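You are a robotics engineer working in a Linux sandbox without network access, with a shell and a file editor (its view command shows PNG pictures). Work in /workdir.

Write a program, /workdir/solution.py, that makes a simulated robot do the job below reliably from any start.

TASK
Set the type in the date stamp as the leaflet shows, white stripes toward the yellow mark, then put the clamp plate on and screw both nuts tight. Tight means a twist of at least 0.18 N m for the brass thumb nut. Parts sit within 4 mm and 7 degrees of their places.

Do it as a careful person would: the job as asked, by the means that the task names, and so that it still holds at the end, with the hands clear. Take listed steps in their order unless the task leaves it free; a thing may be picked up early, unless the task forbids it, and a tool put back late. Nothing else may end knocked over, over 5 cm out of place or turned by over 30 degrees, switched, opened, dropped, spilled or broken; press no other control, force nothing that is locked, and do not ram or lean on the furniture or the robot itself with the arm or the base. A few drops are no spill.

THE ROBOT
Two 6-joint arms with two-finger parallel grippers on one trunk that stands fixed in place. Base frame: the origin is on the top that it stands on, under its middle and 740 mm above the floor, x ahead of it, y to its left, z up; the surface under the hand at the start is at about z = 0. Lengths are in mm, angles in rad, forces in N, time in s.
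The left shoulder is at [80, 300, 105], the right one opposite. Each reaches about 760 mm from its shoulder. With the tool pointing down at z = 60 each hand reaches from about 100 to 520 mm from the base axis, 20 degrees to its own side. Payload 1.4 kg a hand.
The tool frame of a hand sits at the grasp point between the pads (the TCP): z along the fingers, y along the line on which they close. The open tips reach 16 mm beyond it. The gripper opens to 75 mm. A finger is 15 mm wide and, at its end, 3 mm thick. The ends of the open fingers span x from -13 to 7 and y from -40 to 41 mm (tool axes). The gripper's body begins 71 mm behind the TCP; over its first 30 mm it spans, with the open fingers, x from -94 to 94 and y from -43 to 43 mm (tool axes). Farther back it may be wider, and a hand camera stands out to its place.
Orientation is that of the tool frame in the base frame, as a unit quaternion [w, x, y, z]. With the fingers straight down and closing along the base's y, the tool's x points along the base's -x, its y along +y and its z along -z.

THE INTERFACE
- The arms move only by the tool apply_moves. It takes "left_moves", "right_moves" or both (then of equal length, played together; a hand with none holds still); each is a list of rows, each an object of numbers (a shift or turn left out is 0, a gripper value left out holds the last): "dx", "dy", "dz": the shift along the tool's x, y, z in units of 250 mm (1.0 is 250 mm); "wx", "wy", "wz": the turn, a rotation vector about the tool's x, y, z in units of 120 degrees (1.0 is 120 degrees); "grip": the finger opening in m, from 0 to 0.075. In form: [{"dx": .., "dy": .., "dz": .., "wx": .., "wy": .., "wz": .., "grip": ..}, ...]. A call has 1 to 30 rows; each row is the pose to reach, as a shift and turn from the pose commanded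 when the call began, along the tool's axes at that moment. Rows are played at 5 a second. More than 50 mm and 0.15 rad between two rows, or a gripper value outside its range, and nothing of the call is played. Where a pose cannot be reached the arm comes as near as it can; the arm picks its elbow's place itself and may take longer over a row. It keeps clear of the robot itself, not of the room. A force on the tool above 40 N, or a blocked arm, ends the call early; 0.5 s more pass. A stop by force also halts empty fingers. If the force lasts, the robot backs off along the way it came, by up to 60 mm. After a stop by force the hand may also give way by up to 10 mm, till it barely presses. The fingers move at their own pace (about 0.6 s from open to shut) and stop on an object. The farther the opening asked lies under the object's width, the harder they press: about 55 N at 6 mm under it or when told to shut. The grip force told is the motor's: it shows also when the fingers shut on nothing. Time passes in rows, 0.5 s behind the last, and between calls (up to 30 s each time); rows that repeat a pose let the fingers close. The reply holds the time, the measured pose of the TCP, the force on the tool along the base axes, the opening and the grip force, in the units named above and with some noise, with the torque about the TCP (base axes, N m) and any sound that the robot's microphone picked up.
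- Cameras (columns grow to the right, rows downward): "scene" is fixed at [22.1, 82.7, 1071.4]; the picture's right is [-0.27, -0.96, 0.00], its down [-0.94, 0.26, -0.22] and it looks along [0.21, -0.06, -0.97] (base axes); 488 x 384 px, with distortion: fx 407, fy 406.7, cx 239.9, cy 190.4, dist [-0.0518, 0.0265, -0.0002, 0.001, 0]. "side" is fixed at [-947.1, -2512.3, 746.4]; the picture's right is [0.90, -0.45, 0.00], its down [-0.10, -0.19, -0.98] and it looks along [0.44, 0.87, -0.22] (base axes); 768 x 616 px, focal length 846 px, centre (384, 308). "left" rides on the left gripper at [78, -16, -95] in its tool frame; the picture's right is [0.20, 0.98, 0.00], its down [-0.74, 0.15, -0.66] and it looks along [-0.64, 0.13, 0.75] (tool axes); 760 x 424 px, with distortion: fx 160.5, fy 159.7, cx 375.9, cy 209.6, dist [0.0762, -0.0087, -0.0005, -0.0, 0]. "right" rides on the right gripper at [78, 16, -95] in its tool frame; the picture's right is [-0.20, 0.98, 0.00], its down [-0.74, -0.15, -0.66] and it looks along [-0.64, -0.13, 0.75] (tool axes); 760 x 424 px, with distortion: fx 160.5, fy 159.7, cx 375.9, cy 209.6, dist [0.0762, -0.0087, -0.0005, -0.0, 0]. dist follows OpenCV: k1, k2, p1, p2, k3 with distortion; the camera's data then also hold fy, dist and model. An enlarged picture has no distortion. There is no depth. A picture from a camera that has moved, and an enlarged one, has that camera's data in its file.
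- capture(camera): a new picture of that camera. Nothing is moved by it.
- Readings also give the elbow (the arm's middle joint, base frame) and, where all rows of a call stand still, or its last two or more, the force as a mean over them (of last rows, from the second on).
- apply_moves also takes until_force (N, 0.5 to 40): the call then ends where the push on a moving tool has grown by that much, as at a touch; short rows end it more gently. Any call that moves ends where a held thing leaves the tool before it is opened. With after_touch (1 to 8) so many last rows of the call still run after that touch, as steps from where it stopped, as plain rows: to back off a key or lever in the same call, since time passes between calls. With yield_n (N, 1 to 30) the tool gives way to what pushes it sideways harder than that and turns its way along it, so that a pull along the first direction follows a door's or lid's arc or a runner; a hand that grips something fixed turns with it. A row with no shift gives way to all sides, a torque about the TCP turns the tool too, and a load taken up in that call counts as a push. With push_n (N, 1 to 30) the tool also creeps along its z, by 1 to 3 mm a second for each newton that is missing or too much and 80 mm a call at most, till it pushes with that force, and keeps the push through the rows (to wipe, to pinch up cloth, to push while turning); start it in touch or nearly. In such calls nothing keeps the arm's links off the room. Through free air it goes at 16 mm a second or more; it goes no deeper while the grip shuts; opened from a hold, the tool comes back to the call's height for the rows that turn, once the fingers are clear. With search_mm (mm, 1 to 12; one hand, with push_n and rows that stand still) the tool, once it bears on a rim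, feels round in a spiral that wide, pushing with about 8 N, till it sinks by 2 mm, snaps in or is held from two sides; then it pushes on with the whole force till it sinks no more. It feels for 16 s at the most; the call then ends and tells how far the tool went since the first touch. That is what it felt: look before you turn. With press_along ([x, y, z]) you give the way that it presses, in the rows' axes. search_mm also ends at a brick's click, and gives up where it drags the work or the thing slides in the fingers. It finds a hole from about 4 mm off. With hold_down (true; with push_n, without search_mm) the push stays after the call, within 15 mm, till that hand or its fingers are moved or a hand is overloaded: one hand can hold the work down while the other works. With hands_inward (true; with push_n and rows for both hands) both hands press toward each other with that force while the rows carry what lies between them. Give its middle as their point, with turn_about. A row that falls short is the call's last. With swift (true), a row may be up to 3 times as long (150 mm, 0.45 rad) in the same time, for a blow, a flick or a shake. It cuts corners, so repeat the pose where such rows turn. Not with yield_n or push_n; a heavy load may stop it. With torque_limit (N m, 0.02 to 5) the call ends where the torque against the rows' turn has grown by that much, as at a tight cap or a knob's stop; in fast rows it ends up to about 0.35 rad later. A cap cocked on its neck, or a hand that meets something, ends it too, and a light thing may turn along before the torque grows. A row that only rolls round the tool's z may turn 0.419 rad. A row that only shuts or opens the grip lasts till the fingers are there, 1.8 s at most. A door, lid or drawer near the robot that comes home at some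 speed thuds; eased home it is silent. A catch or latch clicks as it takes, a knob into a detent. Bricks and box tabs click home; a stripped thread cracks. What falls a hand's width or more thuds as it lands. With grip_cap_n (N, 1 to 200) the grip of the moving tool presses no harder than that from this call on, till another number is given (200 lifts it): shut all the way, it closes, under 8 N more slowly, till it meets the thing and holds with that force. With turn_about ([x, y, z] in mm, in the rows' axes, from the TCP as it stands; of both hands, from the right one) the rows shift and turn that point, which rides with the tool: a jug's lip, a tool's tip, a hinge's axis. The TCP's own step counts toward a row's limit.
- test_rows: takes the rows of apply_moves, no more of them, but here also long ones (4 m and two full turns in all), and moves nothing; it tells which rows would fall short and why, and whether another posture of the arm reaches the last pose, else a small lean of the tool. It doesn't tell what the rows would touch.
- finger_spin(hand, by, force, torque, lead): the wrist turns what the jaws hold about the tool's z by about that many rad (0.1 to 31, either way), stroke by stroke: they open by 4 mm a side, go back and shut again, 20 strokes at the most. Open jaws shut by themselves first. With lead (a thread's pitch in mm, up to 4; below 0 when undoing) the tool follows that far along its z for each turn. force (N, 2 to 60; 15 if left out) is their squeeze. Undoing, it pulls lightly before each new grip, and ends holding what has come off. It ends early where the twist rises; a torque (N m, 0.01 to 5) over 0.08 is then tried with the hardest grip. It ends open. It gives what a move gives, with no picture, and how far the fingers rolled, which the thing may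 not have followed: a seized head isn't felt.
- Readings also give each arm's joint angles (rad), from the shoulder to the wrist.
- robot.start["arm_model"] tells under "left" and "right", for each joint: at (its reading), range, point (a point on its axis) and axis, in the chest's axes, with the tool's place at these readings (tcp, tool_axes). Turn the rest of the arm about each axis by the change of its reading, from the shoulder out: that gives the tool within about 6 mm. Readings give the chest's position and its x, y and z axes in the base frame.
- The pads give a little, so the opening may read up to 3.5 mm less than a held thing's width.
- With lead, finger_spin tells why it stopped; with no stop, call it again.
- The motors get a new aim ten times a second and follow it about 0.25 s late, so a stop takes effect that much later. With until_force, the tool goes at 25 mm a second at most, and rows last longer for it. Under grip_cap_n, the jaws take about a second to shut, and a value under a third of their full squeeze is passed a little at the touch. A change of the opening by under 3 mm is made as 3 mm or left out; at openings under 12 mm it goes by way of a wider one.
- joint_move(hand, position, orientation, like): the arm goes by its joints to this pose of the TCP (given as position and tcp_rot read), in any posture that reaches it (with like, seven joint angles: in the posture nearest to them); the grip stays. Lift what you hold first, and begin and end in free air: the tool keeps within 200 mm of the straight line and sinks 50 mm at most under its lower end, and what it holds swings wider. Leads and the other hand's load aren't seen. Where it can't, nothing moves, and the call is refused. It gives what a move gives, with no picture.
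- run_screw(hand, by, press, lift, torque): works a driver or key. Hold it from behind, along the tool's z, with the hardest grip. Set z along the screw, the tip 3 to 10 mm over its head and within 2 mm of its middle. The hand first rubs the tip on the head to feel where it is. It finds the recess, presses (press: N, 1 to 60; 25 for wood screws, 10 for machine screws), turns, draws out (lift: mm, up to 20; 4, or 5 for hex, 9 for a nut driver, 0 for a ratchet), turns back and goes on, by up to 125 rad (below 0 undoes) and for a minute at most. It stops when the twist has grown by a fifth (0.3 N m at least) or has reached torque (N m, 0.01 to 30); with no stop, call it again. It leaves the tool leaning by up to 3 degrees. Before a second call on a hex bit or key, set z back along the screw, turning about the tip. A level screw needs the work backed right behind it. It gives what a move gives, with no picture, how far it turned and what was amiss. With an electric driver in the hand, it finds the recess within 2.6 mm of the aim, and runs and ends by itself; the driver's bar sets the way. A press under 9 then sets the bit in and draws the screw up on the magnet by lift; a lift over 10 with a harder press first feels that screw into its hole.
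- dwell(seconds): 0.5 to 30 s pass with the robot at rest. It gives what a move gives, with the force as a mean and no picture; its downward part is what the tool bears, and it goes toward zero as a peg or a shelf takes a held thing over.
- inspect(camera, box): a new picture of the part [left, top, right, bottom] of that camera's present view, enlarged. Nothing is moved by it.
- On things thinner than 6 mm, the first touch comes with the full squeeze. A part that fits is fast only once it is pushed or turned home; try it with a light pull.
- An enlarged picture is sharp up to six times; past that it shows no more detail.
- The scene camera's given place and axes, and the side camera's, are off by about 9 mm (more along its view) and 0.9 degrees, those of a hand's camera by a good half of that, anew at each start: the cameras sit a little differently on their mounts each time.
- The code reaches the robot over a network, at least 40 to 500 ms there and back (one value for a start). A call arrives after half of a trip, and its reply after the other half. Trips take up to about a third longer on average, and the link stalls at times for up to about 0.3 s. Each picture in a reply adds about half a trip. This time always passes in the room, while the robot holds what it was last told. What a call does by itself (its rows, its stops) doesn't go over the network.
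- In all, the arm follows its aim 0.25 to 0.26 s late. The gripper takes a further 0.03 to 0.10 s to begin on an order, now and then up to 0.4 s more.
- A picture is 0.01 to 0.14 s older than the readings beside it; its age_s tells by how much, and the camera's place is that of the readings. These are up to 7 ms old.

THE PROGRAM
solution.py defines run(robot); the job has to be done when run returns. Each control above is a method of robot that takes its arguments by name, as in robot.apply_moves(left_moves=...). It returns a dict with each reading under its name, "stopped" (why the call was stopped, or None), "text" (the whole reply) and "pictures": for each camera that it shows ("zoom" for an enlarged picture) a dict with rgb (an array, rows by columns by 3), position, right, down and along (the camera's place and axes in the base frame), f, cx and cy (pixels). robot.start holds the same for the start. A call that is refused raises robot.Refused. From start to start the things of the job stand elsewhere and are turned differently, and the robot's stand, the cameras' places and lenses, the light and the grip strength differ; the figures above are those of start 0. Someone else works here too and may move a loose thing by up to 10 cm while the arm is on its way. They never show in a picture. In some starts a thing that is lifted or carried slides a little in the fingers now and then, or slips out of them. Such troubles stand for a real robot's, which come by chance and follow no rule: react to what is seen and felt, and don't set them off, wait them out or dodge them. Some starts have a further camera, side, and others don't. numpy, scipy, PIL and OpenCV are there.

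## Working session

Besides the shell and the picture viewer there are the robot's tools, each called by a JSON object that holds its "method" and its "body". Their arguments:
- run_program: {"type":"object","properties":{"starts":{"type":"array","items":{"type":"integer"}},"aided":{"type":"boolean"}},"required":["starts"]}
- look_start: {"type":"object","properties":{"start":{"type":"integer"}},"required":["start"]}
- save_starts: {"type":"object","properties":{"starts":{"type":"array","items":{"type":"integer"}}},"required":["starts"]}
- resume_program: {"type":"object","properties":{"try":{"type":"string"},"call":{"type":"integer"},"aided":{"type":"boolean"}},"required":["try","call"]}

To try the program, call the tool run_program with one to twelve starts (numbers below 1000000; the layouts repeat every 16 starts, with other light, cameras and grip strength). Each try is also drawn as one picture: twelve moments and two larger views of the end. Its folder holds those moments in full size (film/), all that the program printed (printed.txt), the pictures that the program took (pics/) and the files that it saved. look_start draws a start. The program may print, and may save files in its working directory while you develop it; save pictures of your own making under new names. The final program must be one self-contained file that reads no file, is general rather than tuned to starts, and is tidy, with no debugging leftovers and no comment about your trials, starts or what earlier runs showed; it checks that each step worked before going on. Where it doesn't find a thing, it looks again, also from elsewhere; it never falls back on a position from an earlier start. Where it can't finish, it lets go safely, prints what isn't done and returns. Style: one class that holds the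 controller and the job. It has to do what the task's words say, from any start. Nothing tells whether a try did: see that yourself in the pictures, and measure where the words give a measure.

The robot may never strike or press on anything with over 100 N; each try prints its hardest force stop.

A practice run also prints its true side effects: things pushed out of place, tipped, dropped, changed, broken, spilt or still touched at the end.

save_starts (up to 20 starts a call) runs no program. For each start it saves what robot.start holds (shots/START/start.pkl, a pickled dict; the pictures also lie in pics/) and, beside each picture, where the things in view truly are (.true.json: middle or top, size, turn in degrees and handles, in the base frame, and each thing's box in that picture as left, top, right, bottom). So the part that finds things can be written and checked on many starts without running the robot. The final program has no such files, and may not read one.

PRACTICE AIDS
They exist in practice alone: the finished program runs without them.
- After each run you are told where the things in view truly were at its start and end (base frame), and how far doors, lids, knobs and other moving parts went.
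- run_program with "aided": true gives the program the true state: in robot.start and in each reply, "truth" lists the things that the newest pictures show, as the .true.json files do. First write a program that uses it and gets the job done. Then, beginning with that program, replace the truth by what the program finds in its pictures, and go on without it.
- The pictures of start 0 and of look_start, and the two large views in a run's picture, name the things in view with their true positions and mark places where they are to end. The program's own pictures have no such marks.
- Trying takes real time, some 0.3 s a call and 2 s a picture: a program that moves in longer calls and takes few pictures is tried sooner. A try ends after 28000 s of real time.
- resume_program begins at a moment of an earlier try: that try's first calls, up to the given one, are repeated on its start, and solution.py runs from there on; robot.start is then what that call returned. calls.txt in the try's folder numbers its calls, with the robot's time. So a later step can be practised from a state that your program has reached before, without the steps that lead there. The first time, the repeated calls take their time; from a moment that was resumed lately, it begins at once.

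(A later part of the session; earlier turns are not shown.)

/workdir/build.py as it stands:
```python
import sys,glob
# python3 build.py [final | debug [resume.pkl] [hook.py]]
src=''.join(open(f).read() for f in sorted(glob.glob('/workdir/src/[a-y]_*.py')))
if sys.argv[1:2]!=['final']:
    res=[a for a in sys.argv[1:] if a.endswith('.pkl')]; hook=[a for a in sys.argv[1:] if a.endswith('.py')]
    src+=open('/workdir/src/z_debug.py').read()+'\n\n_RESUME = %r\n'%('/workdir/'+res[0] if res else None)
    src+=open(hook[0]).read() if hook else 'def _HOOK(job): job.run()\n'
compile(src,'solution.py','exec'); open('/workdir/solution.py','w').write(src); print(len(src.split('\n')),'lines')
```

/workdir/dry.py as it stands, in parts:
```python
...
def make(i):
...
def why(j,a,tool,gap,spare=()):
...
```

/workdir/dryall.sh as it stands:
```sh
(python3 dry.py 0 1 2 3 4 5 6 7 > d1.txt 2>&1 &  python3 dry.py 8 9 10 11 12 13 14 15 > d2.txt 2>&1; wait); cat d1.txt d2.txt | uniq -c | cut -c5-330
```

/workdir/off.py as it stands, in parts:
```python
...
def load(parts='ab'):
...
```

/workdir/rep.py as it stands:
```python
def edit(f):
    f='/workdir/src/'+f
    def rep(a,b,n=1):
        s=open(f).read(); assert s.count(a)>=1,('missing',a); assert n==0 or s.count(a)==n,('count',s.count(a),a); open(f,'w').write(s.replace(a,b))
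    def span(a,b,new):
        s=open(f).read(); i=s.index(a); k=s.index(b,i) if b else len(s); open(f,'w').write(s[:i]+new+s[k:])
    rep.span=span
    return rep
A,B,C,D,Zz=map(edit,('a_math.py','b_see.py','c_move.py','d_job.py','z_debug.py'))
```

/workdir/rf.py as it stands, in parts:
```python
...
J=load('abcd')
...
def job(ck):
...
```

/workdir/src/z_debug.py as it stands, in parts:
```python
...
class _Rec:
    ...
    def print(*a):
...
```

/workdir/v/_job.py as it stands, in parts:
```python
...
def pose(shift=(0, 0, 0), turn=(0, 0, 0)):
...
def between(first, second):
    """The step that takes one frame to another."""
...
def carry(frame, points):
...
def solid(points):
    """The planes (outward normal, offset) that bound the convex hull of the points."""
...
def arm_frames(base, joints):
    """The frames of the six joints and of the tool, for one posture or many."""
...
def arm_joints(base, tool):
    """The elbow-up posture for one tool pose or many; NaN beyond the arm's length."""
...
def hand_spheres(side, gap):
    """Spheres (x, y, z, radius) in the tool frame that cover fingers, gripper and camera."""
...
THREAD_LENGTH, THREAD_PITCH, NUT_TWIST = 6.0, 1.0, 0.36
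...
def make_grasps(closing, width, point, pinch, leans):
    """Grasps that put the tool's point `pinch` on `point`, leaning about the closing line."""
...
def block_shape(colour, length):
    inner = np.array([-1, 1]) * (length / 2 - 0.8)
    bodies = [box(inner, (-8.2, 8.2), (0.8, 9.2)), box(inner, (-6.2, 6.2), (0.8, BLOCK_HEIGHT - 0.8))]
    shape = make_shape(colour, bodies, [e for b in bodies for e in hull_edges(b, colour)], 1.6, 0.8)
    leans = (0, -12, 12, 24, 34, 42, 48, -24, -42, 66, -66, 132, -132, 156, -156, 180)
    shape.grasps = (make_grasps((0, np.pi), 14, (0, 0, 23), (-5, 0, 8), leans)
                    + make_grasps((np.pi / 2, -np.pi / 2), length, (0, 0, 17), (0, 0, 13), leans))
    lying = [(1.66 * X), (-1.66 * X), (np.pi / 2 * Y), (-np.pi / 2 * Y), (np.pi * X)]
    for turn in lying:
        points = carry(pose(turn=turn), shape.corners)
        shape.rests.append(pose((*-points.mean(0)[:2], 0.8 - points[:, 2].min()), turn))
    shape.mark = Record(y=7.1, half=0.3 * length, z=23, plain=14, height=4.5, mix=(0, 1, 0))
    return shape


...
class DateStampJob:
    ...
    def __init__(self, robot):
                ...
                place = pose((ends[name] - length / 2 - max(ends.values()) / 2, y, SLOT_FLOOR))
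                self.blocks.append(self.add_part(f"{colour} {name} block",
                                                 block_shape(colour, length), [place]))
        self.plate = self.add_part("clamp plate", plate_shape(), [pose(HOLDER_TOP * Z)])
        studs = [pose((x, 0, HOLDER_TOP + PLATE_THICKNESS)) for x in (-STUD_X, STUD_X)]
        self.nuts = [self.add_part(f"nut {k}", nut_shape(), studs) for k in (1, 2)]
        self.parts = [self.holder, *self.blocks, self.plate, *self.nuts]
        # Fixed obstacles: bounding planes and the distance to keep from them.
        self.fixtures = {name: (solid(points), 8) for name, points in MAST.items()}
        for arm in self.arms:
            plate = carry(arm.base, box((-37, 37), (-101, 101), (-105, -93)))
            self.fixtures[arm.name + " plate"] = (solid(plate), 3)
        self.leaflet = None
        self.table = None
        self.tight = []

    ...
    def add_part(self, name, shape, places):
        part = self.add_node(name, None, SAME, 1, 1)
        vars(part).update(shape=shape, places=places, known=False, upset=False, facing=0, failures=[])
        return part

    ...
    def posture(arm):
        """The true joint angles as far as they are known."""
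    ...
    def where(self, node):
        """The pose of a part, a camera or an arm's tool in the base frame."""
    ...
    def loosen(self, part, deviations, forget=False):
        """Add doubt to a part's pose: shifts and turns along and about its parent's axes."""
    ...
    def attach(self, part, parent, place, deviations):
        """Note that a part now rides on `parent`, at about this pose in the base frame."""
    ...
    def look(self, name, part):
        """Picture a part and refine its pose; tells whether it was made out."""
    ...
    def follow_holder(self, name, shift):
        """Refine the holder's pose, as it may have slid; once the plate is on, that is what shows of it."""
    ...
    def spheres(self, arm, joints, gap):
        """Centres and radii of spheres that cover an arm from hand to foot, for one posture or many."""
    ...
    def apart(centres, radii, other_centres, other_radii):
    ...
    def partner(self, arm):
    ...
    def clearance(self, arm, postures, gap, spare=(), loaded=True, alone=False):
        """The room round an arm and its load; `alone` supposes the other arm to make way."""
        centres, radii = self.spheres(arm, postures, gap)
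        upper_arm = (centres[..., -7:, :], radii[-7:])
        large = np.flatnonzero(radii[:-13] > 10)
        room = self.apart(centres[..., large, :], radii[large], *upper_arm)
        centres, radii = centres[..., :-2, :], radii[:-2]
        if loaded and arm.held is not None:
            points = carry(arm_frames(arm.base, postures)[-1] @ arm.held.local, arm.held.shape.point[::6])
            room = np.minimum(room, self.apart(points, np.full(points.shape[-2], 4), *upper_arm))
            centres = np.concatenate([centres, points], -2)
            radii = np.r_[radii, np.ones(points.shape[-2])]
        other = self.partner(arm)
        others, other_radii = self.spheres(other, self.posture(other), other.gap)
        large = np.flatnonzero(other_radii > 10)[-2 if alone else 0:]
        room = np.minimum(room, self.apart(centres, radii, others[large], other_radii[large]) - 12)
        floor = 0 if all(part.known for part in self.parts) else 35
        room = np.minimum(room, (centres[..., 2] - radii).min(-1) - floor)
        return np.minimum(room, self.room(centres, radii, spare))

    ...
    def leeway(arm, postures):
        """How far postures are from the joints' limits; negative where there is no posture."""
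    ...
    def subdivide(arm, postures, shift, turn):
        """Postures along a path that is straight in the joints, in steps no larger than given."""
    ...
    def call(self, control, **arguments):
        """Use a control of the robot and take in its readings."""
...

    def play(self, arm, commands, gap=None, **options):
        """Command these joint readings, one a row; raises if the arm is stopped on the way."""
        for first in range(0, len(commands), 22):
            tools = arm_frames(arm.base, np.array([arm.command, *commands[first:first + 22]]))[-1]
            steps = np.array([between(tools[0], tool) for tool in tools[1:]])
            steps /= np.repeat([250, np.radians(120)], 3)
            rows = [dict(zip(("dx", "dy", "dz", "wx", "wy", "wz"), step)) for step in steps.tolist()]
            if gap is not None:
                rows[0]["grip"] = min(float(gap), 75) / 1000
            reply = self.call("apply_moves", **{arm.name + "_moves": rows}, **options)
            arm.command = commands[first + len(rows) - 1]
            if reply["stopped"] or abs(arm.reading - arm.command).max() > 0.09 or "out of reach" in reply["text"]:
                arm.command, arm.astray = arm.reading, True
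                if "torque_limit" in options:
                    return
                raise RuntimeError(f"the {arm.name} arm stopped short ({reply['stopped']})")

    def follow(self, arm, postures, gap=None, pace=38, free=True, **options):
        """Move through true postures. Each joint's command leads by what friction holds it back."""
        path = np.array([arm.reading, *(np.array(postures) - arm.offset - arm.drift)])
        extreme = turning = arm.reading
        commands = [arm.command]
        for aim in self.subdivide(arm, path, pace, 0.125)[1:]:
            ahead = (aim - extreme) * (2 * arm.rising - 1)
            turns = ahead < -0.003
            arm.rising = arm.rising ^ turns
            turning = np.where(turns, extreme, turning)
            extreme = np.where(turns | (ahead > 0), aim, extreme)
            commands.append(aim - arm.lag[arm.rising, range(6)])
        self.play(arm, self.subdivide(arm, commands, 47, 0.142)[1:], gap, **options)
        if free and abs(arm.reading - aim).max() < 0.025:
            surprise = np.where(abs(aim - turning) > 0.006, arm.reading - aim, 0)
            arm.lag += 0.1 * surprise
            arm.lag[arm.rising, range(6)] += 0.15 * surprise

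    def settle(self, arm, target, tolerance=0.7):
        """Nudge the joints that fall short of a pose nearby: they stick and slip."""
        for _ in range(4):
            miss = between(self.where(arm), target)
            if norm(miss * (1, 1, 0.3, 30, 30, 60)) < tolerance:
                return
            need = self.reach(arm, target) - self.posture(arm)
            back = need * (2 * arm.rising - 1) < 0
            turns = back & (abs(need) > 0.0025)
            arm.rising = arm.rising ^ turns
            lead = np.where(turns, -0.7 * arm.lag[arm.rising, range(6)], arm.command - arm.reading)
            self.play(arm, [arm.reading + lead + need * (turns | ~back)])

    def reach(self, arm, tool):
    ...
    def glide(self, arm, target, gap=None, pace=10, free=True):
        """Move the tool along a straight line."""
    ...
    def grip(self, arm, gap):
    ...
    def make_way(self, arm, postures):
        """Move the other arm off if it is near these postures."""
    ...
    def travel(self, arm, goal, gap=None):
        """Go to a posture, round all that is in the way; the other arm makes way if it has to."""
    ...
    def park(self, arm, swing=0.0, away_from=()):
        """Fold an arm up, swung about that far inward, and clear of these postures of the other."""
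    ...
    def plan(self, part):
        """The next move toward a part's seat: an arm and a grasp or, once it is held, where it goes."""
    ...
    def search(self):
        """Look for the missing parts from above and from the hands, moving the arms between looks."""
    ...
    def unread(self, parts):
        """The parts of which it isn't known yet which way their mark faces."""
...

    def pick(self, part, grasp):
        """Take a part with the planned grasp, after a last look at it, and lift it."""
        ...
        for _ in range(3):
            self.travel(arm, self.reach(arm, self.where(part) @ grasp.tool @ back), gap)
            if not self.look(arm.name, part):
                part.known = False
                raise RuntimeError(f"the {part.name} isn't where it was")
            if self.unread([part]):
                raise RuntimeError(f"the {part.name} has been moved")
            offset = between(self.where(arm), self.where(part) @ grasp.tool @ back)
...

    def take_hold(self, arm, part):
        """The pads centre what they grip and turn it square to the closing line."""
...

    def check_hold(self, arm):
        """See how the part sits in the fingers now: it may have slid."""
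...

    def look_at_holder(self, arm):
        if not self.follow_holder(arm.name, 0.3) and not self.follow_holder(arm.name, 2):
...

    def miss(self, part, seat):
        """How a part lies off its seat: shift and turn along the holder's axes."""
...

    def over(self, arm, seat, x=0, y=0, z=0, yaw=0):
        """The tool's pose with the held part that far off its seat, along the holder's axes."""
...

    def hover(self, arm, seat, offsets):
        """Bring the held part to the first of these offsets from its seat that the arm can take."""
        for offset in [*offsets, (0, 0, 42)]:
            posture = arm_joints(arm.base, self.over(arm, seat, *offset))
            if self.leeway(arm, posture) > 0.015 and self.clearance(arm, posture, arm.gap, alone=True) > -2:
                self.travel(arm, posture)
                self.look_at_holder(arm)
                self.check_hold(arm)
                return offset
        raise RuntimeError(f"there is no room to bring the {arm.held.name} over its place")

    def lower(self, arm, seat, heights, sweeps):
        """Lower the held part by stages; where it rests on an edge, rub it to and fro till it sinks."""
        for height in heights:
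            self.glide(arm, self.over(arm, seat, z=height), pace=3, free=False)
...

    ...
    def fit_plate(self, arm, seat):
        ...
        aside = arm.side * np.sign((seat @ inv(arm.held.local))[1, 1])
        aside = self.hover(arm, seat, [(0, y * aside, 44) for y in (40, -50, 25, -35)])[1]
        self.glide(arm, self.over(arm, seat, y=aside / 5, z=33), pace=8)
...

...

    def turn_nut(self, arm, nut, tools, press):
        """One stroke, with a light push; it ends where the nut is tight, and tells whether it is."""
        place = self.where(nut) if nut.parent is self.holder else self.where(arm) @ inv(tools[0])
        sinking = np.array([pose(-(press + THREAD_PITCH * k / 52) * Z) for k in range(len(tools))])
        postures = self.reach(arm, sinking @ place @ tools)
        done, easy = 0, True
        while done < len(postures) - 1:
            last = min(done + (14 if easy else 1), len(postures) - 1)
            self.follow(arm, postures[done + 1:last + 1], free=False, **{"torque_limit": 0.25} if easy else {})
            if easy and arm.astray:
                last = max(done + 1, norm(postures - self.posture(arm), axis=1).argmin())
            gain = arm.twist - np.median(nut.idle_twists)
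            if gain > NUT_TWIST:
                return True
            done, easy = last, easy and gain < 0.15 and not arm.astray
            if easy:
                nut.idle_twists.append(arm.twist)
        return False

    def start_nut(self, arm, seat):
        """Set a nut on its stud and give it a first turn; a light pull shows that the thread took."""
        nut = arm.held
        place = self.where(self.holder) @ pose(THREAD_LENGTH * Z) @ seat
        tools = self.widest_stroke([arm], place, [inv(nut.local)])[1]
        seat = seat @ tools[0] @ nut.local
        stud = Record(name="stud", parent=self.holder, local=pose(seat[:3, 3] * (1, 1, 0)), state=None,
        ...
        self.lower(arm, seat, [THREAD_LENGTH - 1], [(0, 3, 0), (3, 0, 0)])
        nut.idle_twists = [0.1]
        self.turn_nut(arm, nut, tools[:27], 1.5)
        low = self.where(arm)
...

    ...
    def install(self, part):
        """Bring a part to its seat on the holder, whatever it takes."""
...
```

```bash
cd /workdir && cat > t20.py <<'E'
from rf import *
import re
j=job('runs/027_start55/ck_348.pkl')
o=pickle.load(open('runs/031_start0/probe.pkl','rb')); hit=[];free=[]
def dist(arm,q):
    c,r=j.spheres(arm,q,30); L=np.flatnonzero(r[:-13]>10)
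    d=np.linalg.norm(c[L][:,None]-c[-7:][None],axis=2)-r[L][:,None]-r[-7:]
    a,b=np.unravel_index(d.argmin(),d.shape); return round(d.min()),int(L[a]),int(b)
for name,path,text in o:
    arm=j.arms[name=='right']; m=re.search(r'\(row (\d+): ([^;]*);',text)
    if not m: free.append(dist(arm,path[-1])); continue
    k=int(m.group(1))-1
    if 'body' in m.group(2): hit.append((dist(arm,path[k]),k))
    else: print(m.group(0))
print(sorted(hit)); print(sorted(free))
print(o[0][2])
print(len(j.spheres(j.arms[0],np.zeros(6),30)[1]))
E
python3 t20.py
```

```text
[((-10, 43, 3), 29), ((-6, 43, 4), 24), ((-5, 43, 4), 24), ((-4, 43, 4), 26), ((-3, 43, 4), 25), ((-2, 43, 4), 25), ((-2, 43, 5), 24), ((0, 43, 4), 23), ((0, 43, 4), 25), ((1, 43, 5), 23), ((2, 37, 5), 23), ((2, 43, 5), 20), ((5, 43, 5), 21), ((6, 43, 5), 20), ((6, 43, 5), 20), ((6, 43, 5), 20), ((7, 43, 4), 22), ((7, 43, 5), 20), ((7, 43, 5), 22), ((8, 35, 5), 19), ((8, 43, 4), 21), ((8, 43, 5), 20), ((8, 43, 5), 21), ((8, 43, 5), 22), ((9, 43, 4), 19), ((9, 43, 4), 20), ((9, 43, 5), 20), ((9, 43, 5), 21), ((10, 43, 5), 19), ((10, 43, 5), 21), ((10, 43, 5), 21), ((11, 43, 4), 20), ((11, 43, 5), 17), ((11, 43, 5), 19), ((11, 43, 5), 20), ((12, 43, 5), 20), ((13, 28, 5), 18), ((14, 43, 5), 17), ((14, 43, 5), 17), ((14, 43, 5), 19), ((15, 28, 5), 16), ((15, 43, 5), 18), ((15, 43, 5), 18), ((16, 43, 5), 16), ((18, 31, 5), 18), ((18, 34, 5), 18), ((19, 34, 5), 17), ((20, 31, 5), 15), ((20, 34, 5), 16), ((20, 35, 5), 17), ((21, 28, 5), 15), ((22, 11, 5), 18), ((23, 11, 5), 17), ((23, 31, 5), 16), ((23, 38, 5), 15), ((24, 11, 5), 15), ((24, 35, 5), 14), ((24, 36, 5), 15), ((25, 11, 5), 13), ((25, 28, 5), 14), ((25, 28, 5), 16), ((25, 36, 5), 15), ((26, 28, 5), 14), ((26, 28, 5), 14), ((26, 34, 5), 15), ((26, 38, 5), 15),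 ((27, 33, 5), 14), ((27, 39, 5), 13), ((28, 11, 5), 14), ((28, 14, 5), 15), ((28, 15, 5), 13), ((28, 15, 5), 14), ((28, 16, 5), 13), ((28, 39, 5), 14), ((29, 11, 5), 13), ((29, 11, 5), 13), ((29, 16, 5), 13), ((29, 31, 5), 13), ((29, 32, 5), 14), ((29, 34, 5), 14), ((29, 37, 5), 15), ((29, 38, 5), 13), ((30, 14, 5), 12), ((30, 14, 5), 13), ((30, 15, 5), 14), ((30, 16, 5), 14), ((30, 32, 5), 12), ((30, 37, 5), 13), ((30, 37, 5), 14), ((31, 16, 5), 14), ((31, 30, 5), 14), ((31, 31, 5), 13), ((31, 38, 5), 13), ((32, 14, 5), 11), ((32, 15, 5), 13), ((32, 16, 5), 13), ((32, 34, 5), 11), ((32, 34, 5), 11), ((32, 34, 5), 13), ((32, 39, 5), 13), ((33, 14, 5), 12), ((33, 33, 5), 11), ((33, 34, 5), 11), ((33, 38, 5), 11), ((35, 34, 5), 9), ((36, 37, 5), 11), ((37, 34, 5), 9), ((38, 16, 5), 12), ((38, 32, 5), 9), ((38, 38, 5), 9), ((38, 39, 5), 9), ((39, 36, 5), 9), ((40, 11, 5), 11), ((40, 28, 5), 11), ((40, 36, 5), 9), ((42, 35, 5), 9), ((42, 38, 5), 9), ((43, 14, 5), 9), ((44, 15, 5), 9), ((68, 32, 5), 8)]
[]
left hand would fall short: row 24, 25, 26, 27, 28, 29, 30 (row 24: the arm would meet the robot's body; short by 6.0 mm and 0.017 rad; no clear posture reaches the last pose from here; it does with the tool turned by [0.227, 0.122, 0.0] rad about the base axes)
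59
```

```bash
cd /workdir && cat > t21.py <<'E'
from rf import *
import re
from scipy.optimize import least_squares
j=job('runs/027_start55/ck_348.pkl')
o=pickle.load(open('runs/031_start0/probe.pkl','rb')); Q=[]
for name,path,text in o:
    m=re.search(r'\(row (\d+): ([^;]*);',text); k=int(m.group(1))-1
    if k>10: Q.append((path[k]+path[k-1])/2)
Q=np.array(Q); arm=j.arms[0]; F=J.arm_frames(arm.base,Q); hs=J.hand_spheres(1,30)
print(len(Q))
C=J.carry(F[-1],hs[:,:3])
for fn,Fr in (('base',arm.base),('j1',F[0]),('j2',F[1])):
    P=J.carry(np.linalg.inv(Fr),np.zeros((1,3)))*0+ (np.linalg.inv(Fr)@F[-1])[...,None,:3,3] if 0 else J.carry(np.linalg.inv(Fr)@F[-1],hs[:,:3])
    def res(x):
        a=x[:3]; b=x[3:6]; t=np.clip(((P-a)@(b-a))/((b-a)@(b-a)),0,1)
        d=np.linalg.norm(P-a-t[...,None]*(b-a),axis=2)-hs[:,3]
        return d.min(1)-x[6]
    for x0 in ([0,0,-60,0,0,0,60],[0,0,0,0,0,200,60],[0,-20,0,0,20,0,60]):
        r=least_squares(res,x0,loss='soft_l1',f_scale=3); print(fn,r.x.round(),np.percentile(res(r.x),[0,10,50,90,100]).round())
# tool-frame position of the shoulder at refusal
S=J.carry(np.linalg.inv(F[-1]),np.zeros((1,3)))
for q,f1,f6 in list(zip(Q,F[1],F[-1]))[:40]:
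    s=(np.linalg.inv(f6)@f1)[:3,3]; print(q.round(2),s.round(),(f6[:3,3]-arm.base[:3,3]).round())
E
python3 t21.py
```

```text
108
base [-15.  19. -81.  14.   3. -17.  71.] [-28. -14.   0.  12.  19.]
base [  25.    0.  -16. -562.  199.  347.   62.] [-29. -13.   0.  13.  26.]
base [ 11. -49. -14.  34.  15.  -2.  49.] [-28. -14.   0.  10.  24.]
j1 [ 20.  -9. -58.  30.  15.  -3.  52.] [-27. -13.  -0.  11.  25.]
j1 [  93.   -1.   23. -125.  -11.  128.    2.] [-21.  -9.  -0.   9.  18.]
j1 [ -67. -140.   28.    9.   21.  -29.   76.] [-22. -13.  -0.  12.  18.]
j2 [-150.   23.  -25. -154.  -37.  -82.  195.] [-45.  -9.  -0.  14.  27.]
j2 [ 62.   0.  -9. -43.   2. 140.   9.] [-19.  -7.   0.   7.  17.]
j2 [ 70. -11.  11.  64.  10.  -0.   8.] [-22.  -8.  -0.  10.  25.]
[-0.35 -0.42  0.8   1.11 -0.01 -0.07] [114.  12. -47.] [127. -52. -38.]
[-0.19 -0.12  0.81  1.2   0.16 -0.21] [ 97.   9. -36.] [103.  -2. -62.]
[ 0.04 -0.38  0.94  1.21  0.17  1.41] [ -46. -108.  -50.] [106.  76. -58.]
[-0.64 -0.58  1.04  1.12  0.44  1.31] [ -56. -107.  -82.] [152.  22. -40.]
[-0.32 -0.34  0.89  1.28  0.54  1.68] [-121.  -95.  -54.] [158.  77. -18.]
[ 0.96 -0.36  0.89  0.76  0.31 -0.04] [ 149.   -8. -116.] [ 70. 186. -60.]
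[-0.11 -0.54  0.81  1.3  -0.04  0.71] [ 49. -72. -22.] [106.  10. -22.]
[ 0.98 -0.15  0.87  1.27 -0.47  1.28] [ 45. -88. -48.] [ 84.  57. -71.]
[ 0.97 -0.42  0.75  1.09 -0.15  0.21] [132. -19. -48.] [103. 122. -25.]
[-0.05 -0.54  0.78  1.43  0.43 -1.48] [ 32.  87. -18.] [110.  24. -15.]
[ 0.73 -0.33  0.83  1.37 -0.3   1.65] [ -7. -99. -24.] [ 86.  66. -51.]
[ 0.27 -0.65  0.89  1.3  -0.27  1.72] [ -24. -104.  -38.] [124.  33. -34.]
[-0.06 -0.43  0.74  1.39  0.16 -0.93] [44. 73. -4.] [103. -14. -16.]
[ 0.73 -0.6   0.92  1.26  0.42  1.41] [ -79. -109.  -52.] [ 13. 157.  -9.]
[-0.38 -0.33  0.82  1.3  -0.22  1.08] [ 37. -86. -26.] [ 99. -37. -46.]
[-0.12 -0.69  0.69  1.5   0.64 -0.38] [ 87. -66. -19.] [83. 77. 45.]
[ 0.38 -0.45  0.77  1.24  0.25 -0.21] [ 99.  -5. -29.] [ 95.  73. -21.]
[-0.34 -0.23  0.86  1.36  0.31 -1.87] [-29. 101. -29.] [102. -25. -68.]
[-0.64 -0.41  0.84  1.28 -0.04 -0.48] [ 54.  57. -29.] [ 56. -75. -38.]
[-0.46 -0.64  1.07  1.08  0.55  1.45] [ -77. -105.  -94.] [160.  60. -27.]
[ 0.52 -0.52  0.98  1.15 -0.51 -0.72] [  2. 109. -76.] [133. -47. -30.]
[ 0.78 -0.45  0.86  0.97 -0.67  0.69] [123. -63. -94.] [173.  56. -29.]
[-0.02 -0.66  0.77  1.05  0.48 -0.1 ] [138. -34. -68.] [160.  70.  19.]
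[-0.75 -0.4   0.9   0.76  0.59 -0.1 ] [ 147.  -10. -123.] [197. -61. -40.]
[ 1.06 -0.45  1.01  1.18 -0.67  1.75] [   3. -106.  -85.] [115.  66. -70.]
[ 0.17 -0.47  0.92  1.22 -0.01 -1.44] [-31. 107. -46.] [122. -25. -56.]
[ 0.53 -0.51  1.1   0.87  0.57  0.73] [  26. -105. -118.] [ 41. 158. -57.]
[1.04 0.02 0.79 1.02 0.39 0.12] [126. -60. -69.] [ 11. 151. -80.]
[-0.18 -0.42  0.74  1.14  0.67 -0.23] [137. -42. -64.] [159.  68.   8.]
[ 1.11  0.21  0.78  1.18  0.47 -0.32] [116. -10. -48.] [-13. 114. -78.]
[ 0.45 -0.47  0.75  1.2  -0.01  0.14] [109. -21. -28.] [118.  63. -17.]
[ 0.82 -0.57  0.98  1.2  -0.7   1.65] [  18. -105.  -83.] [136.  38. -51.]
[ 0.93 -0.59  0.92  0.77  0.61  0.11] [ 134.  -52. -122.] [ 29. 203.  -8.]
[ 1.   -0.52  0.9   0.78 -0.15  0.01] [ 143.    7. -111.] [126. 151. -41.]
[ 0.34 -0.29  0.86  1.35 -0.39  1.76] [  -9. -104.  -35.] [110.  15. -61.]
[ 0.11 -0.37  0.81  0.95 -0.13  0.15] [141. -17. -76.] [174.   5. -48.]
[-0.45 -0.49  1.    1.14 -0.39 -1.28] [-51. 112. -74.] [  54. -141.  -44.]
[ 0.56 -0.57  0.87  1.29  0.19  1.58] [ -70. -105.  -34.] [ 66. 130. -22.]
[-0.11 -0.5   0.92  0.88  0.39 -0.33] [124.  28. -99.] [170.  31. -48.]
[ 0.06 -0.33  0.82  1.23  0.61 -0.6 ] [107.  10. -56.] [106.  81. -29.]
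```

```bash
cd /workdir && python3 - <<'E'
from rep import *
A("""    shape.grasps = (make_grasps((0, np.pi), 14, (0, 0, 23), (-5, 0, 8), leans)
                    + make_grasps((np.pi / 2, -np.pi / 2), length, (0, 0, 17), (0, 0, 13), leans))
""","""    shape.grasps = [grasp for lean in leans for grasp in
                    make_grasps((0, np.pi), 14, (0, 0, 25.5 if 30 < lean < 90 else 23), (-5, 0, 8), [lean])]
    shape.grasps += make_grasps((np.pi / 2, -np.pi / 2), length, (0, 0, 17), (0, 0, 13), leans)
""")
B("(solid(points), 8) for name","(solid(points), 14) for name")
B("places=places, known=False, upset=False, facing=0, failures=[])","places=places, known=False, upset=False, facing=0, failures=[])")
C("""        upper_arm = (centres[..., -7:, :], radii[-7:])
""","""        upper_arm = (centres[..., -7:, :], radii[-7:] + (0, 0, 0, 0, 8, 30, 10))
""")
C.span("    def play(self","    def settle(",'''    def play(self, arm, commands, gap=None, **options):
        """Command these joint readings, one a row; tells whether no torque limit ended the move."""
        for first in range(0, len(commands), 22):
            tools = arm_frames(arm.base, np.array([arm.command, *commands[first:first + 22]]))[-1]
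            steps = np.array([between(tools[0], tool) for tool in tools[1:]])
            steps /= np.repeat([250, np.radians(120)], 3)
            rows = [dict(zip(("dx", "dy", "dz", "wx", "wy", "wz"), step)) for step in steps.tolist()]
            if gap is not None:
                rows[0]["grip"] = min(float(gap), 75) / 1000
            reply = self.call("apply_moves", **{arm.name + "_moves": rows}, **options)
            arm.command = commands[first + len(rows) - 1]
            twisting = "torque_limit" in options
            if (reply["stopped"] or "out of reach" in reply["text"]
                    or abs(arm.reading - arm.command).max() > (0.3 if twisting else 0.09)):
                arm.command, arm.astray = arm.reading, True
                if twisting:
                    return False
                raise RuntimeError(f"the {arm.name} arm stopped short ({reply['stopped']})")
        return True

    def follow(self, arm, postures, gap=None, pace=38, free=True, **options):
        """Move through true postures. Each joint's command leads by what friction holds it back."""
        path = np.array([arm.reading, *(np.array(postures) - arm.offset - arm.drift)])
        extreme = turning = arm.reading
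        commands = [arm.command]
        for aim in self.subdivide(arm, path, pace, 0.125)[1:]:
            ahead = (aim - extreme) * (2 * arm.rising - 1)
            turns = ahead < -0.003
            arm.rising = arm.rising ^ turns
            turning = np.where(turns, extreme, turning)
            extreme = np.where(turns | (ahead > 0), aim, extreme)
            commands.append(aim - arm.lag[arm.rising, range(6)])
        arrived = self.play(arm, self.subdivide(arm, commands, 47, 0.142)[1:], gap, **options)
        if free and abs(arm.reading - aim).max() < 0.025:
            surprise = np.where(abs(aim - turning) > 0.006, arm.reading - aim, 0)
            arm.lag += 0.1 * surprise
            arm.lag[arm.rising, range(6)] += 0.15 * surprise
        return arrived

''')
D.span("    def turn_nut(","    def start_nut(",'''    def turn_nut(self, arm, nut, tools, press):
        """One stroke, with a light push, in small steps once the nut bears; tells whether it is tight."""
        place = self.where(nut) if nut.parent is self.holder else self.where(arm) @ inv(tools[0])
        sinking = np.array([pose(-(press + THREAD_PITCH * k / 52) * Z) for k in range(len(tools))])
        postures = self.subdivide(arm, self.reach(arm, sinking @ place @ tools), 50, 0.045)
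        done = 0
        for _ in postures:
            careful = nut.small_steps > 0
            last = min(done + (1 if careful else 42), len(postures) - 1)
            if last == done:
                break
            if self.follow(arm, postures[last:done:-3][::-1], free=False, torque_limit=1 if careful else 0.25):
                gain = arm.twist - np.median(nut.idle_twists)
                if gain > NUT_TWIST:
                    return True
                done, nut.small_steps = last, 8 if gain > 0.15 else nut.small_steps - 1
                if nut.small_steps < 0:
                    nut.idle_twists.append(arm.twist)
            elif careful:
                raise RuntimeError(f"the {arm.name} arm was stopped while turning {nut.name}")
            else:
                done, nut.small_steps = norm(postures - self.posture(arm), axis=1).argmin(), 8
        return False

''')
D("        nut.idle_twists = [0.1]\n","        nut.idle_twists, nut.small_steps = [0.1], 0\n")
D.span("    def look_at_holder(","    def miss(",'''    def look_at_holder(self, arm, insist=True):
        seen = self.follow_holder(arm.name, 0.3) or self.follow_holder(arm.name, 2)
        if insist and not seen:
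            self.holder.known = False
            raise RuntimeError("the holder isn't where it was")
        return seen

''')
D.span("    def hover(","    def lower(",'''    def hover(self, arm, seat, offsets):
        """Bring the held part to the first of these offsets from its seat where the holder shows."""
        offsets = np.array([*offsets, (0, 0, 42)])
        postures = arm_joints(arm.base, np.array([self.over(arm, seat, *offset) for offset in offsets]))
        usable = [k for k, posture in enumerate(postures) if self.leeway(arm, posture) > 0.015
                  and self.clearance(arm, posture, arm.gap, alone=True) > -2]
        for k in usable:
            self.travel(arm, postures[k])
            if self.look_at_holder(arm, insist=k == usable[-1]):
                self.check_hold(arm)
                return offsets[k]
        raise RuntimeError(f"there is no room to bring the {arm.held.name} over its place")

''')
D("for y in (40, -50, 25, -35)]","for y in (40, -50, 60, -65, 25, -35)]")
D.span("    def pick(","    def take_hold(",'''    def approach(self, part, grasp, gap):
        """Bring the open hand to where it stands back from a part, and follow the part by sight."""
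        arm, back = grasp.arm, pose(-42 * Z)
        for _ in range(3):
            self.travel(arm, self.reach(arm, self.where(part) @ grasp.tool @ back), gap)
            offset = between(self.where(arm), self.sight(arm, part) @ grasp.tool @ back)
            if norm(offset[3:]) > 0.5 or norm(offset[:3]) > 25:
                raise RuntimeError(f"the {part.name} has been moved")
            if norm(offset[:2]) < 6 and norm(offset[3:]) < 0.1:
                break

    def sight(self, arm, part):
        """A part's pose after one more look at it."""
        if not self.look(arm.name, part):
            part.known = False
            raise RuntimeError(f"the {part.name} isn't where it was")
        if self.unread([part]):
            raise RuntimeError(f"the {part.name} has been moved")
        return self.where(part)

    def pick(self, part, grasp):
        """Take a part with the planned grasp and lift it."""
        arm, target = grasp.arm, self.where(part) @ grasp.tool
        part.failures.append((arm.name, target))
        goal = self.reach(arm, target)
        gaps = grasp.width + np.array([16, 12, 8])
        rooms = [self.clearance(arm, goal, gap, [part], alone=True) for gap in gaps]
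        gap = gaps[np.argmax(np.minimum(rooms, min(max(rooms), 1) - 1e-3))]
        if self.where(self.partner(arm))[2, 3] < 130:
            self.park(self.partner(arm))
        self.make_way(arm, [goal])
        self.approach(part, grasp, gap)
        self.glide(arm, self.where(part) @ grasp.tool @ pose(-27 * Z), pace=8)
        target = self.sight(arm, part) @ grasp.tool
        if norm(between(self.where(arm), target)[:2]) > 12:
            raise RuntimeError(f"the {part.name} has been moved")
        if self.clearance(arm, self.reach(arm, target), gap - 2, [part]) < -2:
            raise RuntimeError(f"there is no room to take the {part.name}")
        self.settle(arm, target @ pose(-26 * Z), (gap - grasp.width) / 6)
        self.glide(arm, target @ pose(-9 * Z), pace=14)
        self.glide(arm, target, pace=5)
        self.settle(arm, target, 2.5)
        self.grip(arm, 0)
        if not -4.5 < arm.gap - grasp.width < 2.5:
            self.grip(arm, gap)
            self.loosen(part, (4, 4, 0, 0, 0, 0.2))
            part.upset = True
            raise RuntimeError(f"the {part.name} wasn't gripped as planned")
        self.take_hold(arm, part)
        self.glide(arm, pose(6 * Z) @ target @ pose(-2 * Z), pace=5, free=False)
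        self.glide(arm, pose(4 * Z) @ target @ pose(-38 * Z), pace=16)
        self.check_hold(arm)
        part.failures.pop()

''')
D("""                    if not self.look(arm.name, part):
                        part.known = False
                        raise RuntimeError(f"the {part.name} isn't where it was")
                    pressed = pose((self.where(part) - place)[:3, 3] - 5 * Z) @ tool
""","""                    pressed = pose((self.sight(arm, part) - place)[:3, 3] - 5 * Z) @ tool
""")
E
python3 build.py && time bash dryall.sh
```

```text
1979 lines
  1 The type is set and both nuts are tight.
  1 0 sim 399 cpu 14 17 redday:r24 redday:r0 redmon:l0 redyea:r0 redyea:r0 redwor:l0 blueda:r0 bluemo:r0 blueye:l0 bluewo:r0 clampp:r0 nut1:r0 r27/0 r36/0 nut2:r0 r27/0 r35/0
  1 The type is set and both nuts are tight.
  1 1 sim 375 cpu 8 16 redday:r0 redmon:l0 redyea:r0 redwor:r12 blueda:l0 bluemo:r0 blueye:r0 bluewo:r0 bluewo:r0 clampp:l0 nut1:l0 l27/0 r36/0 nut2:r0 r27/0 r35/0
  1 The type is set and both nuts are tight.
  1 2 sim 354 cpu 9 16 redday:l0 redmon:l0 redyea:l0 redwor:l0 blueda:l42 blueda:l0 bluemo:l0 blueye:l11 bluewo:l0 clampp:l0 nut1:l0 l27/0 l35/0 nut2:l0 l27/0 l35/0
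  1 The type is set and both nuts are tight.
  1 3 sim 462 cpu 25 21 redday:l0 redmon:r24 redmon:l0 redyea:l24 redyea:l0 redwor:r42 redwor:l0 blueda:l0 bluemo:r0 bluemo:l0 DRAG:l40 [-57.  57.  -0.] blueye:l42 blueye:l0 bluewo:l12 clampp:r20 nut1:r0 r27/0 l35/0 nut2:l0 l27/0 l36/0
  1 The type is set and both nuts are tight.
  1 4 sim 357 cpu 7 16 redday:l0 redmon:l12 redyea:l0 redwor:l24 redwor:l0 blueda:l0 bluemo:l11 blueye:l0 bluewo:l11 clampp:l0 nut1:l0 l27/0 l36/0 nut2:l0 l27/0 l35/0
  1 The type is set and both nuts are tight.
  1 5 sim 413 cpu 20 18 redday:r0 redmon:l0 redyea:r11 redwor:l0 redwor:l0 blueda:l11 bluemo:r0 blueye:r24 blueye:r0 bluewo:r0 clampp:r0 nut1:l0 l27/0 l36/0 nut2:r24 nut2:r0 r27/0 r36/0
  1 The type is set and both nuts are tight.
  1 6 sim 368 cpu 12 16 redday:l0 redmon:l0 redyea:l34 redyea:l0 redwor:l0 blueda:l0 bluemo:l0 blueye:l0 bluewo:l11 clampp:l0 nut1:l0 l27/0 l35/0 nut2:l0 l27/0 l35/0
  1 The type is set and both nuts are tight.
  1 7 sim 457 cpu 31 21 redday:r0 redmon:l12 redyea:r0 redyea:r11 redwor:r42 redwor:r0 blueda:l11 bluemo:r12 bluemo:r11 blueye:l42 blueye:r11 bluewo:r0 clampp:r0 DRAG:l54 [-74.  31.  -0.] nut1:l42 nut1:l0 l27/0 l35/0 nut2:r24 r18/23 r18/24
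  1 The type is set and both nuts are tight.
  1 8 sim 407 cpu 21 19 redday:r11 redday:l0 redmon:l0 redyea:l0 redyea:l0 redwor:l0 blueda:l11 bluemo:l0 blueye:l24 blueye:l0 bluewo:l0 bluewo:l0 clampp:l0 nut1:l0 l27/0 l36/0 nut2:l11 l9/11 l9/11
  1 The type is set and both nuts are tight.
  1 9 sim 384 cpu 15 18 redday:l12 redmon:l24 redmon:l0 redyea:r0 redyea:l0 redwor:l0 blueda:l0 bluemo:l0 blueye:l42 blueye:l0 bluewo:l0 clampp:l0 nut1:l0 l27/0 l35/0 nut2:l11 l7/11 r15/24
  1 The type is set and both nuts are tight.
  1 10 sim 347 cpu 10 16 redday:l0 redmon:l0 redyea:l0 redwor:l11 blueda:l24 blueda:l0 bluemo:l0 blueye:l11 bluewo:l0 clampp:l0 nut1:l0 l27/0 l35/0 nut2:l0 l27/0 l36/0
  1 The type is set and both nuts are tight.
  1 11 sim 404 cpu 11 18 redday:r42 redday:l0 redmon:l0 redyea:r11 redyea:l0 redwor:l0 blueda:l0 bluemo:l0 blueye:l11 bluewo:r12 bluewo:l0 clampp:l0 nut1:l0 l27/0 l35/0 nut2:l0 l27/0 l35/0
  2 Trouble: no way is free for the right arm.
  1 Trouble: there is no room to take the nut 2.
  6 Trouble: no way is free for the right arm.
  1 Giving up: the nut 2 isn't in its place.
  1 Not done: nut 2.
  1 12 sim 324 cpu 96 16 redday:r0 redmon:r0 redyea:r0 redwor:r0 blueda:l0 bluemo:l0 blueye:l0 bluewo:r0 clampp:l0 nut1:l0 l13/0 l13/0 nut2:r0 nut2:r0 nut2:r0 nut2:r0
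  1 The type is set and both nuts are tight.
  1 13 sim 378 cpu 6 16 redday:l0 redmon:l24 redmon:l0 redyea:l0 redwor:l0 blueda:l0 bluemo:l0 blueye:l0 bluewo:l0 clampp:l0 nut1:l0 l27/0 l35/0 nut2:l0 l27/0 l35/0
  1 The type is set and both nuts are tight.
  1 14 sim 402 cpu 7 17 redday:l11 redmon:l0 redyea:l0 redwor:l12 blueda:l42 blueda:l0 bluemo:r11 bluemo:l0 blueye:l0 bluewo:l0 clampp:l0 nut1:l24 l27/24 l35/0 nut2:l0 l27/0 l35/0
  1 The type is set and both nuts are tight.
  1 15 sim 370 cpu 3 16 redday:l0 redmon:l0 redyea:l0 redwor:l0 blueda:l0 bluemo:l0 blueye:l42 blueye:l0 bluewo:l11 clampp:l0 nut1:l0 l27/0 l36/0 nut2:l0 l27/0 l35/0
real	2m48.415s
user	5m26.248s
sys	0m4.464s
```

```bash
cd /workdir && cat > t22.py <<'E'
from dry import *
np.set_printoptions(precision=2,suppress=True,linewidth=200)
j,R=make(12)
for p in j.parts: print(p.name,j.where(p)[:3,3].round(), np.degrees(np.arctan2(*j.where(p)[1::-1,0])).round())
for a in j.arms: j.park(a)
for p in j.blocks+[j.plate]:
    j.attach(p,j.holder,j.where(j.holder)@p.places[0],[1]*6)
def parts(a,q,gap):
    c,r=j.spheres(a,q,gap); L=np.flatnonzero(r[:-13]>10)
    own=j.apart(c[L],r[L],c[-7:],r[-7:]+(0,0,0,0,8,30,10))
    return round(own,1),why(j,a,J.arm_frames(a.base,q)[-1],gap)
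n=j.nuts[1]
ro=j.route
def route(a,goal,gap):
    r=ro(a,goal,gap)
    if r is None: print('ROUTE',a.name,j.posture(a),goal,parts(a,j.posture(a),gap),parts(a,goal,gap))
    return r
j.route=route
j.install(j.nuts[0]); print(j.moves)
g=j.plan(n); print(g.arm.name,J.arm_joints(g.arm.base,j.where(n)@g.tool))
try: j.pick(n,g)
except RuntimeError as e: print(e)
E
python3 t22.py
```

```text
holder [ 116. -144.    0.] 172.0
red day block [ 168. -221.    0.] 119.0
red month block [135. 120.   0.] 163.0
red year block [ 235. -321.    0.] -62.0
red word block [150.  -6.   0.] 123.0
blue day block [316. 261.   0.] -150.0
blue month block [203. 108.   0.] 71.0
blue year block [228. 457.   0.] -54.0
blue word block [ 345. -209.    0.] -148.0
clamp plate [281.  87.   0.] 82.0
nut 1 [390. 326.   0.] -111.0
nut 2 [ 284. -128.    0.] 15.0
['nut1:l0', 'l13/0', 'l13/0']
right [ 0.5   0.12  0.56  0.89 -0.    1.55]
ROUTE left [-1.63  0.84 -0.83  1.52 -0.   -0.47] [ 0.   -0.35  0.32  1.25  0.    0.  ] (np.float64(119.5), ('leeway 0.02', [])) (np.float64(72.6), ('leeway 0.29', []))
ROUTE left [-1.63  0.84 -0.83  1.52 -0.   -0.47] [-0.15 -0.35  0.32  1.25  0.    0.  ] (np.float64(119.5), ('leeway 0.02', [])) (np.float64(72.6), ('leeway 0.29', []))
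ROUTE left [-1.63  0.84 -0.83  1.52 -0.   -0.47] [ 0.15 -0.35  0.32  1.25  0.    0.  ] (np.float64(119.5), ('leeway 0.02', [])) (np.float64(72.6), ('leeway 0.29', []))
ROUTE left [-1.63  0.84 -0.83  1.52 -0.   -0.47] [-0.3  -0.35  0.32  1.25  0.    0.  ] (np.float64(119.5), ('leeway 0.02', [])) (np.float64(72.6), ('leeway 0.29', []))
ROUTE left [-1.63  0.84 -0.83  1.52 -0.   -0.47] [ 0.   -0.35  0.32  1.25  0.    0.  ] (np.float64(119.5), ('leeway 0.02', [])) (np.float64(72.6), ('leeway 0.29', []))
ROUTE left [-1.63  0.84 -0.83  1.52 -0.   -0.47] [-0.15 -0.35  0.32  1.25  0.    0.  ] (np.float64(119.5), ('leeway 0.02', [])) (np.float64(72.6), ('leeway 0.29', []))
ROUTE left [-1.63  0.84 -0.83  1.52 -0.   -0.47] [ 0.15 -0.35  0.32  1.25  0.    0.  ] (np.float64(119.5), ('leeway 0.02', [])) (np.float64(72.6), ('leeway 0.29', []))
ROUTE left [-1.63  0.84 -0.83  1.52 -0.   -0.47] [-0.3  -0.35  0.32  1.25  0.    0.  ] (np.float64(119.5), ('leeway 0.02', [])) (np.float64(72.6), ('leeway 0.29', []))
ROUTE left [-1.63  0.84 -0.83  1.52 -0.   -0.47] [ 0.   -0.35  0.32  1.25  0.    0.  ] (np.float64(119.5), ('leeway 0.02', [])) (np.float64(72.6), ('leeway 0.29', []))
ROUTE left [-1.63  0.84 -0.83  1.52 -0.   -0.47] [-0.15 -0.35  0.32  1.25  0.    0.  ] (np.float64(119.5), ('leeway 0.02', [])) (np.float64(72.6), ('leeway 0.29', []))
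ROUTE left [-1.63  0.84 -0.83  1.52 -0.   -0.47] [ 0.15 -0.35  0.32  1.25  0.    0.  ] (np.float64(119.5), ('leeway 0.02', [])) (np.float64(72.6), ('leeway 0.29', []))
ROUTE left [-1.63  0.84 -0.83  1.52 -0.   -0.47] [-0.3  -0.35  0.32  1.25  0.    0.  ] (np.float64(119.5), ('leeway 0.02', [])) (np.float64(72.6), ('leeway 0.29', []))
ROUTE right [ 0.9  -0.35 -0.35  1.3   0.   -0.  ] [ 0.5   0.06  0.45  1.06 -0.    1.55] (np.float64(126.7), ('leeway 0.24', [])) (np.float64(131.8), ('leeway 0.47', []))
ROUTE left [-1.63  0.84 -0.83  1.52 -0.   -0.47] [ 0.   -0.35  0.32  1.25  0.    0.  ] (np.float64(119.5), ('leeway 0.02', [])) (np.float64(72.6), ('leeway 0.29', []))
ROUTE left [-1.63  0.84 -0.83  1.52 -0.   -0.47] [-0.15 -0.35  0.32  1.25  0.    0.  ] (np.float64(119.5), ('leeway 0.02', [])) (np.float64(72.6), ('leeway 0.29', []))
ROUTE left [-1.63  0.84 -0.83  1.52 -0.   -0.47] [ 0.15 -0.35  0.32  1.25  0.    0.  ] (np.float64(119.5), ('leeway 0.02', [])) (np.float64(72.6), ('leeway 0.29', []))
ROUTE left [-1.63  0.84 -0.83  1.52 -0.   -0.47] [-0.3  -0.35  0.32  1.25  0.    0.  ] (np.float64(119.5), ('leeway 0.02', [])) (np.float64(72.6), ('leeway 0.29', []))
ROUTE right [ 0.9  -0.35 -0.35  1.3   0.   -0.  ] [ 0.5   0.06  0.45  1.06 -0.    1.55] (np.float64(126.7), ('leeway 0.24', [])) (np.float64(131.8), ('leeway 0.47', []))
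no way is free for the right arm
```

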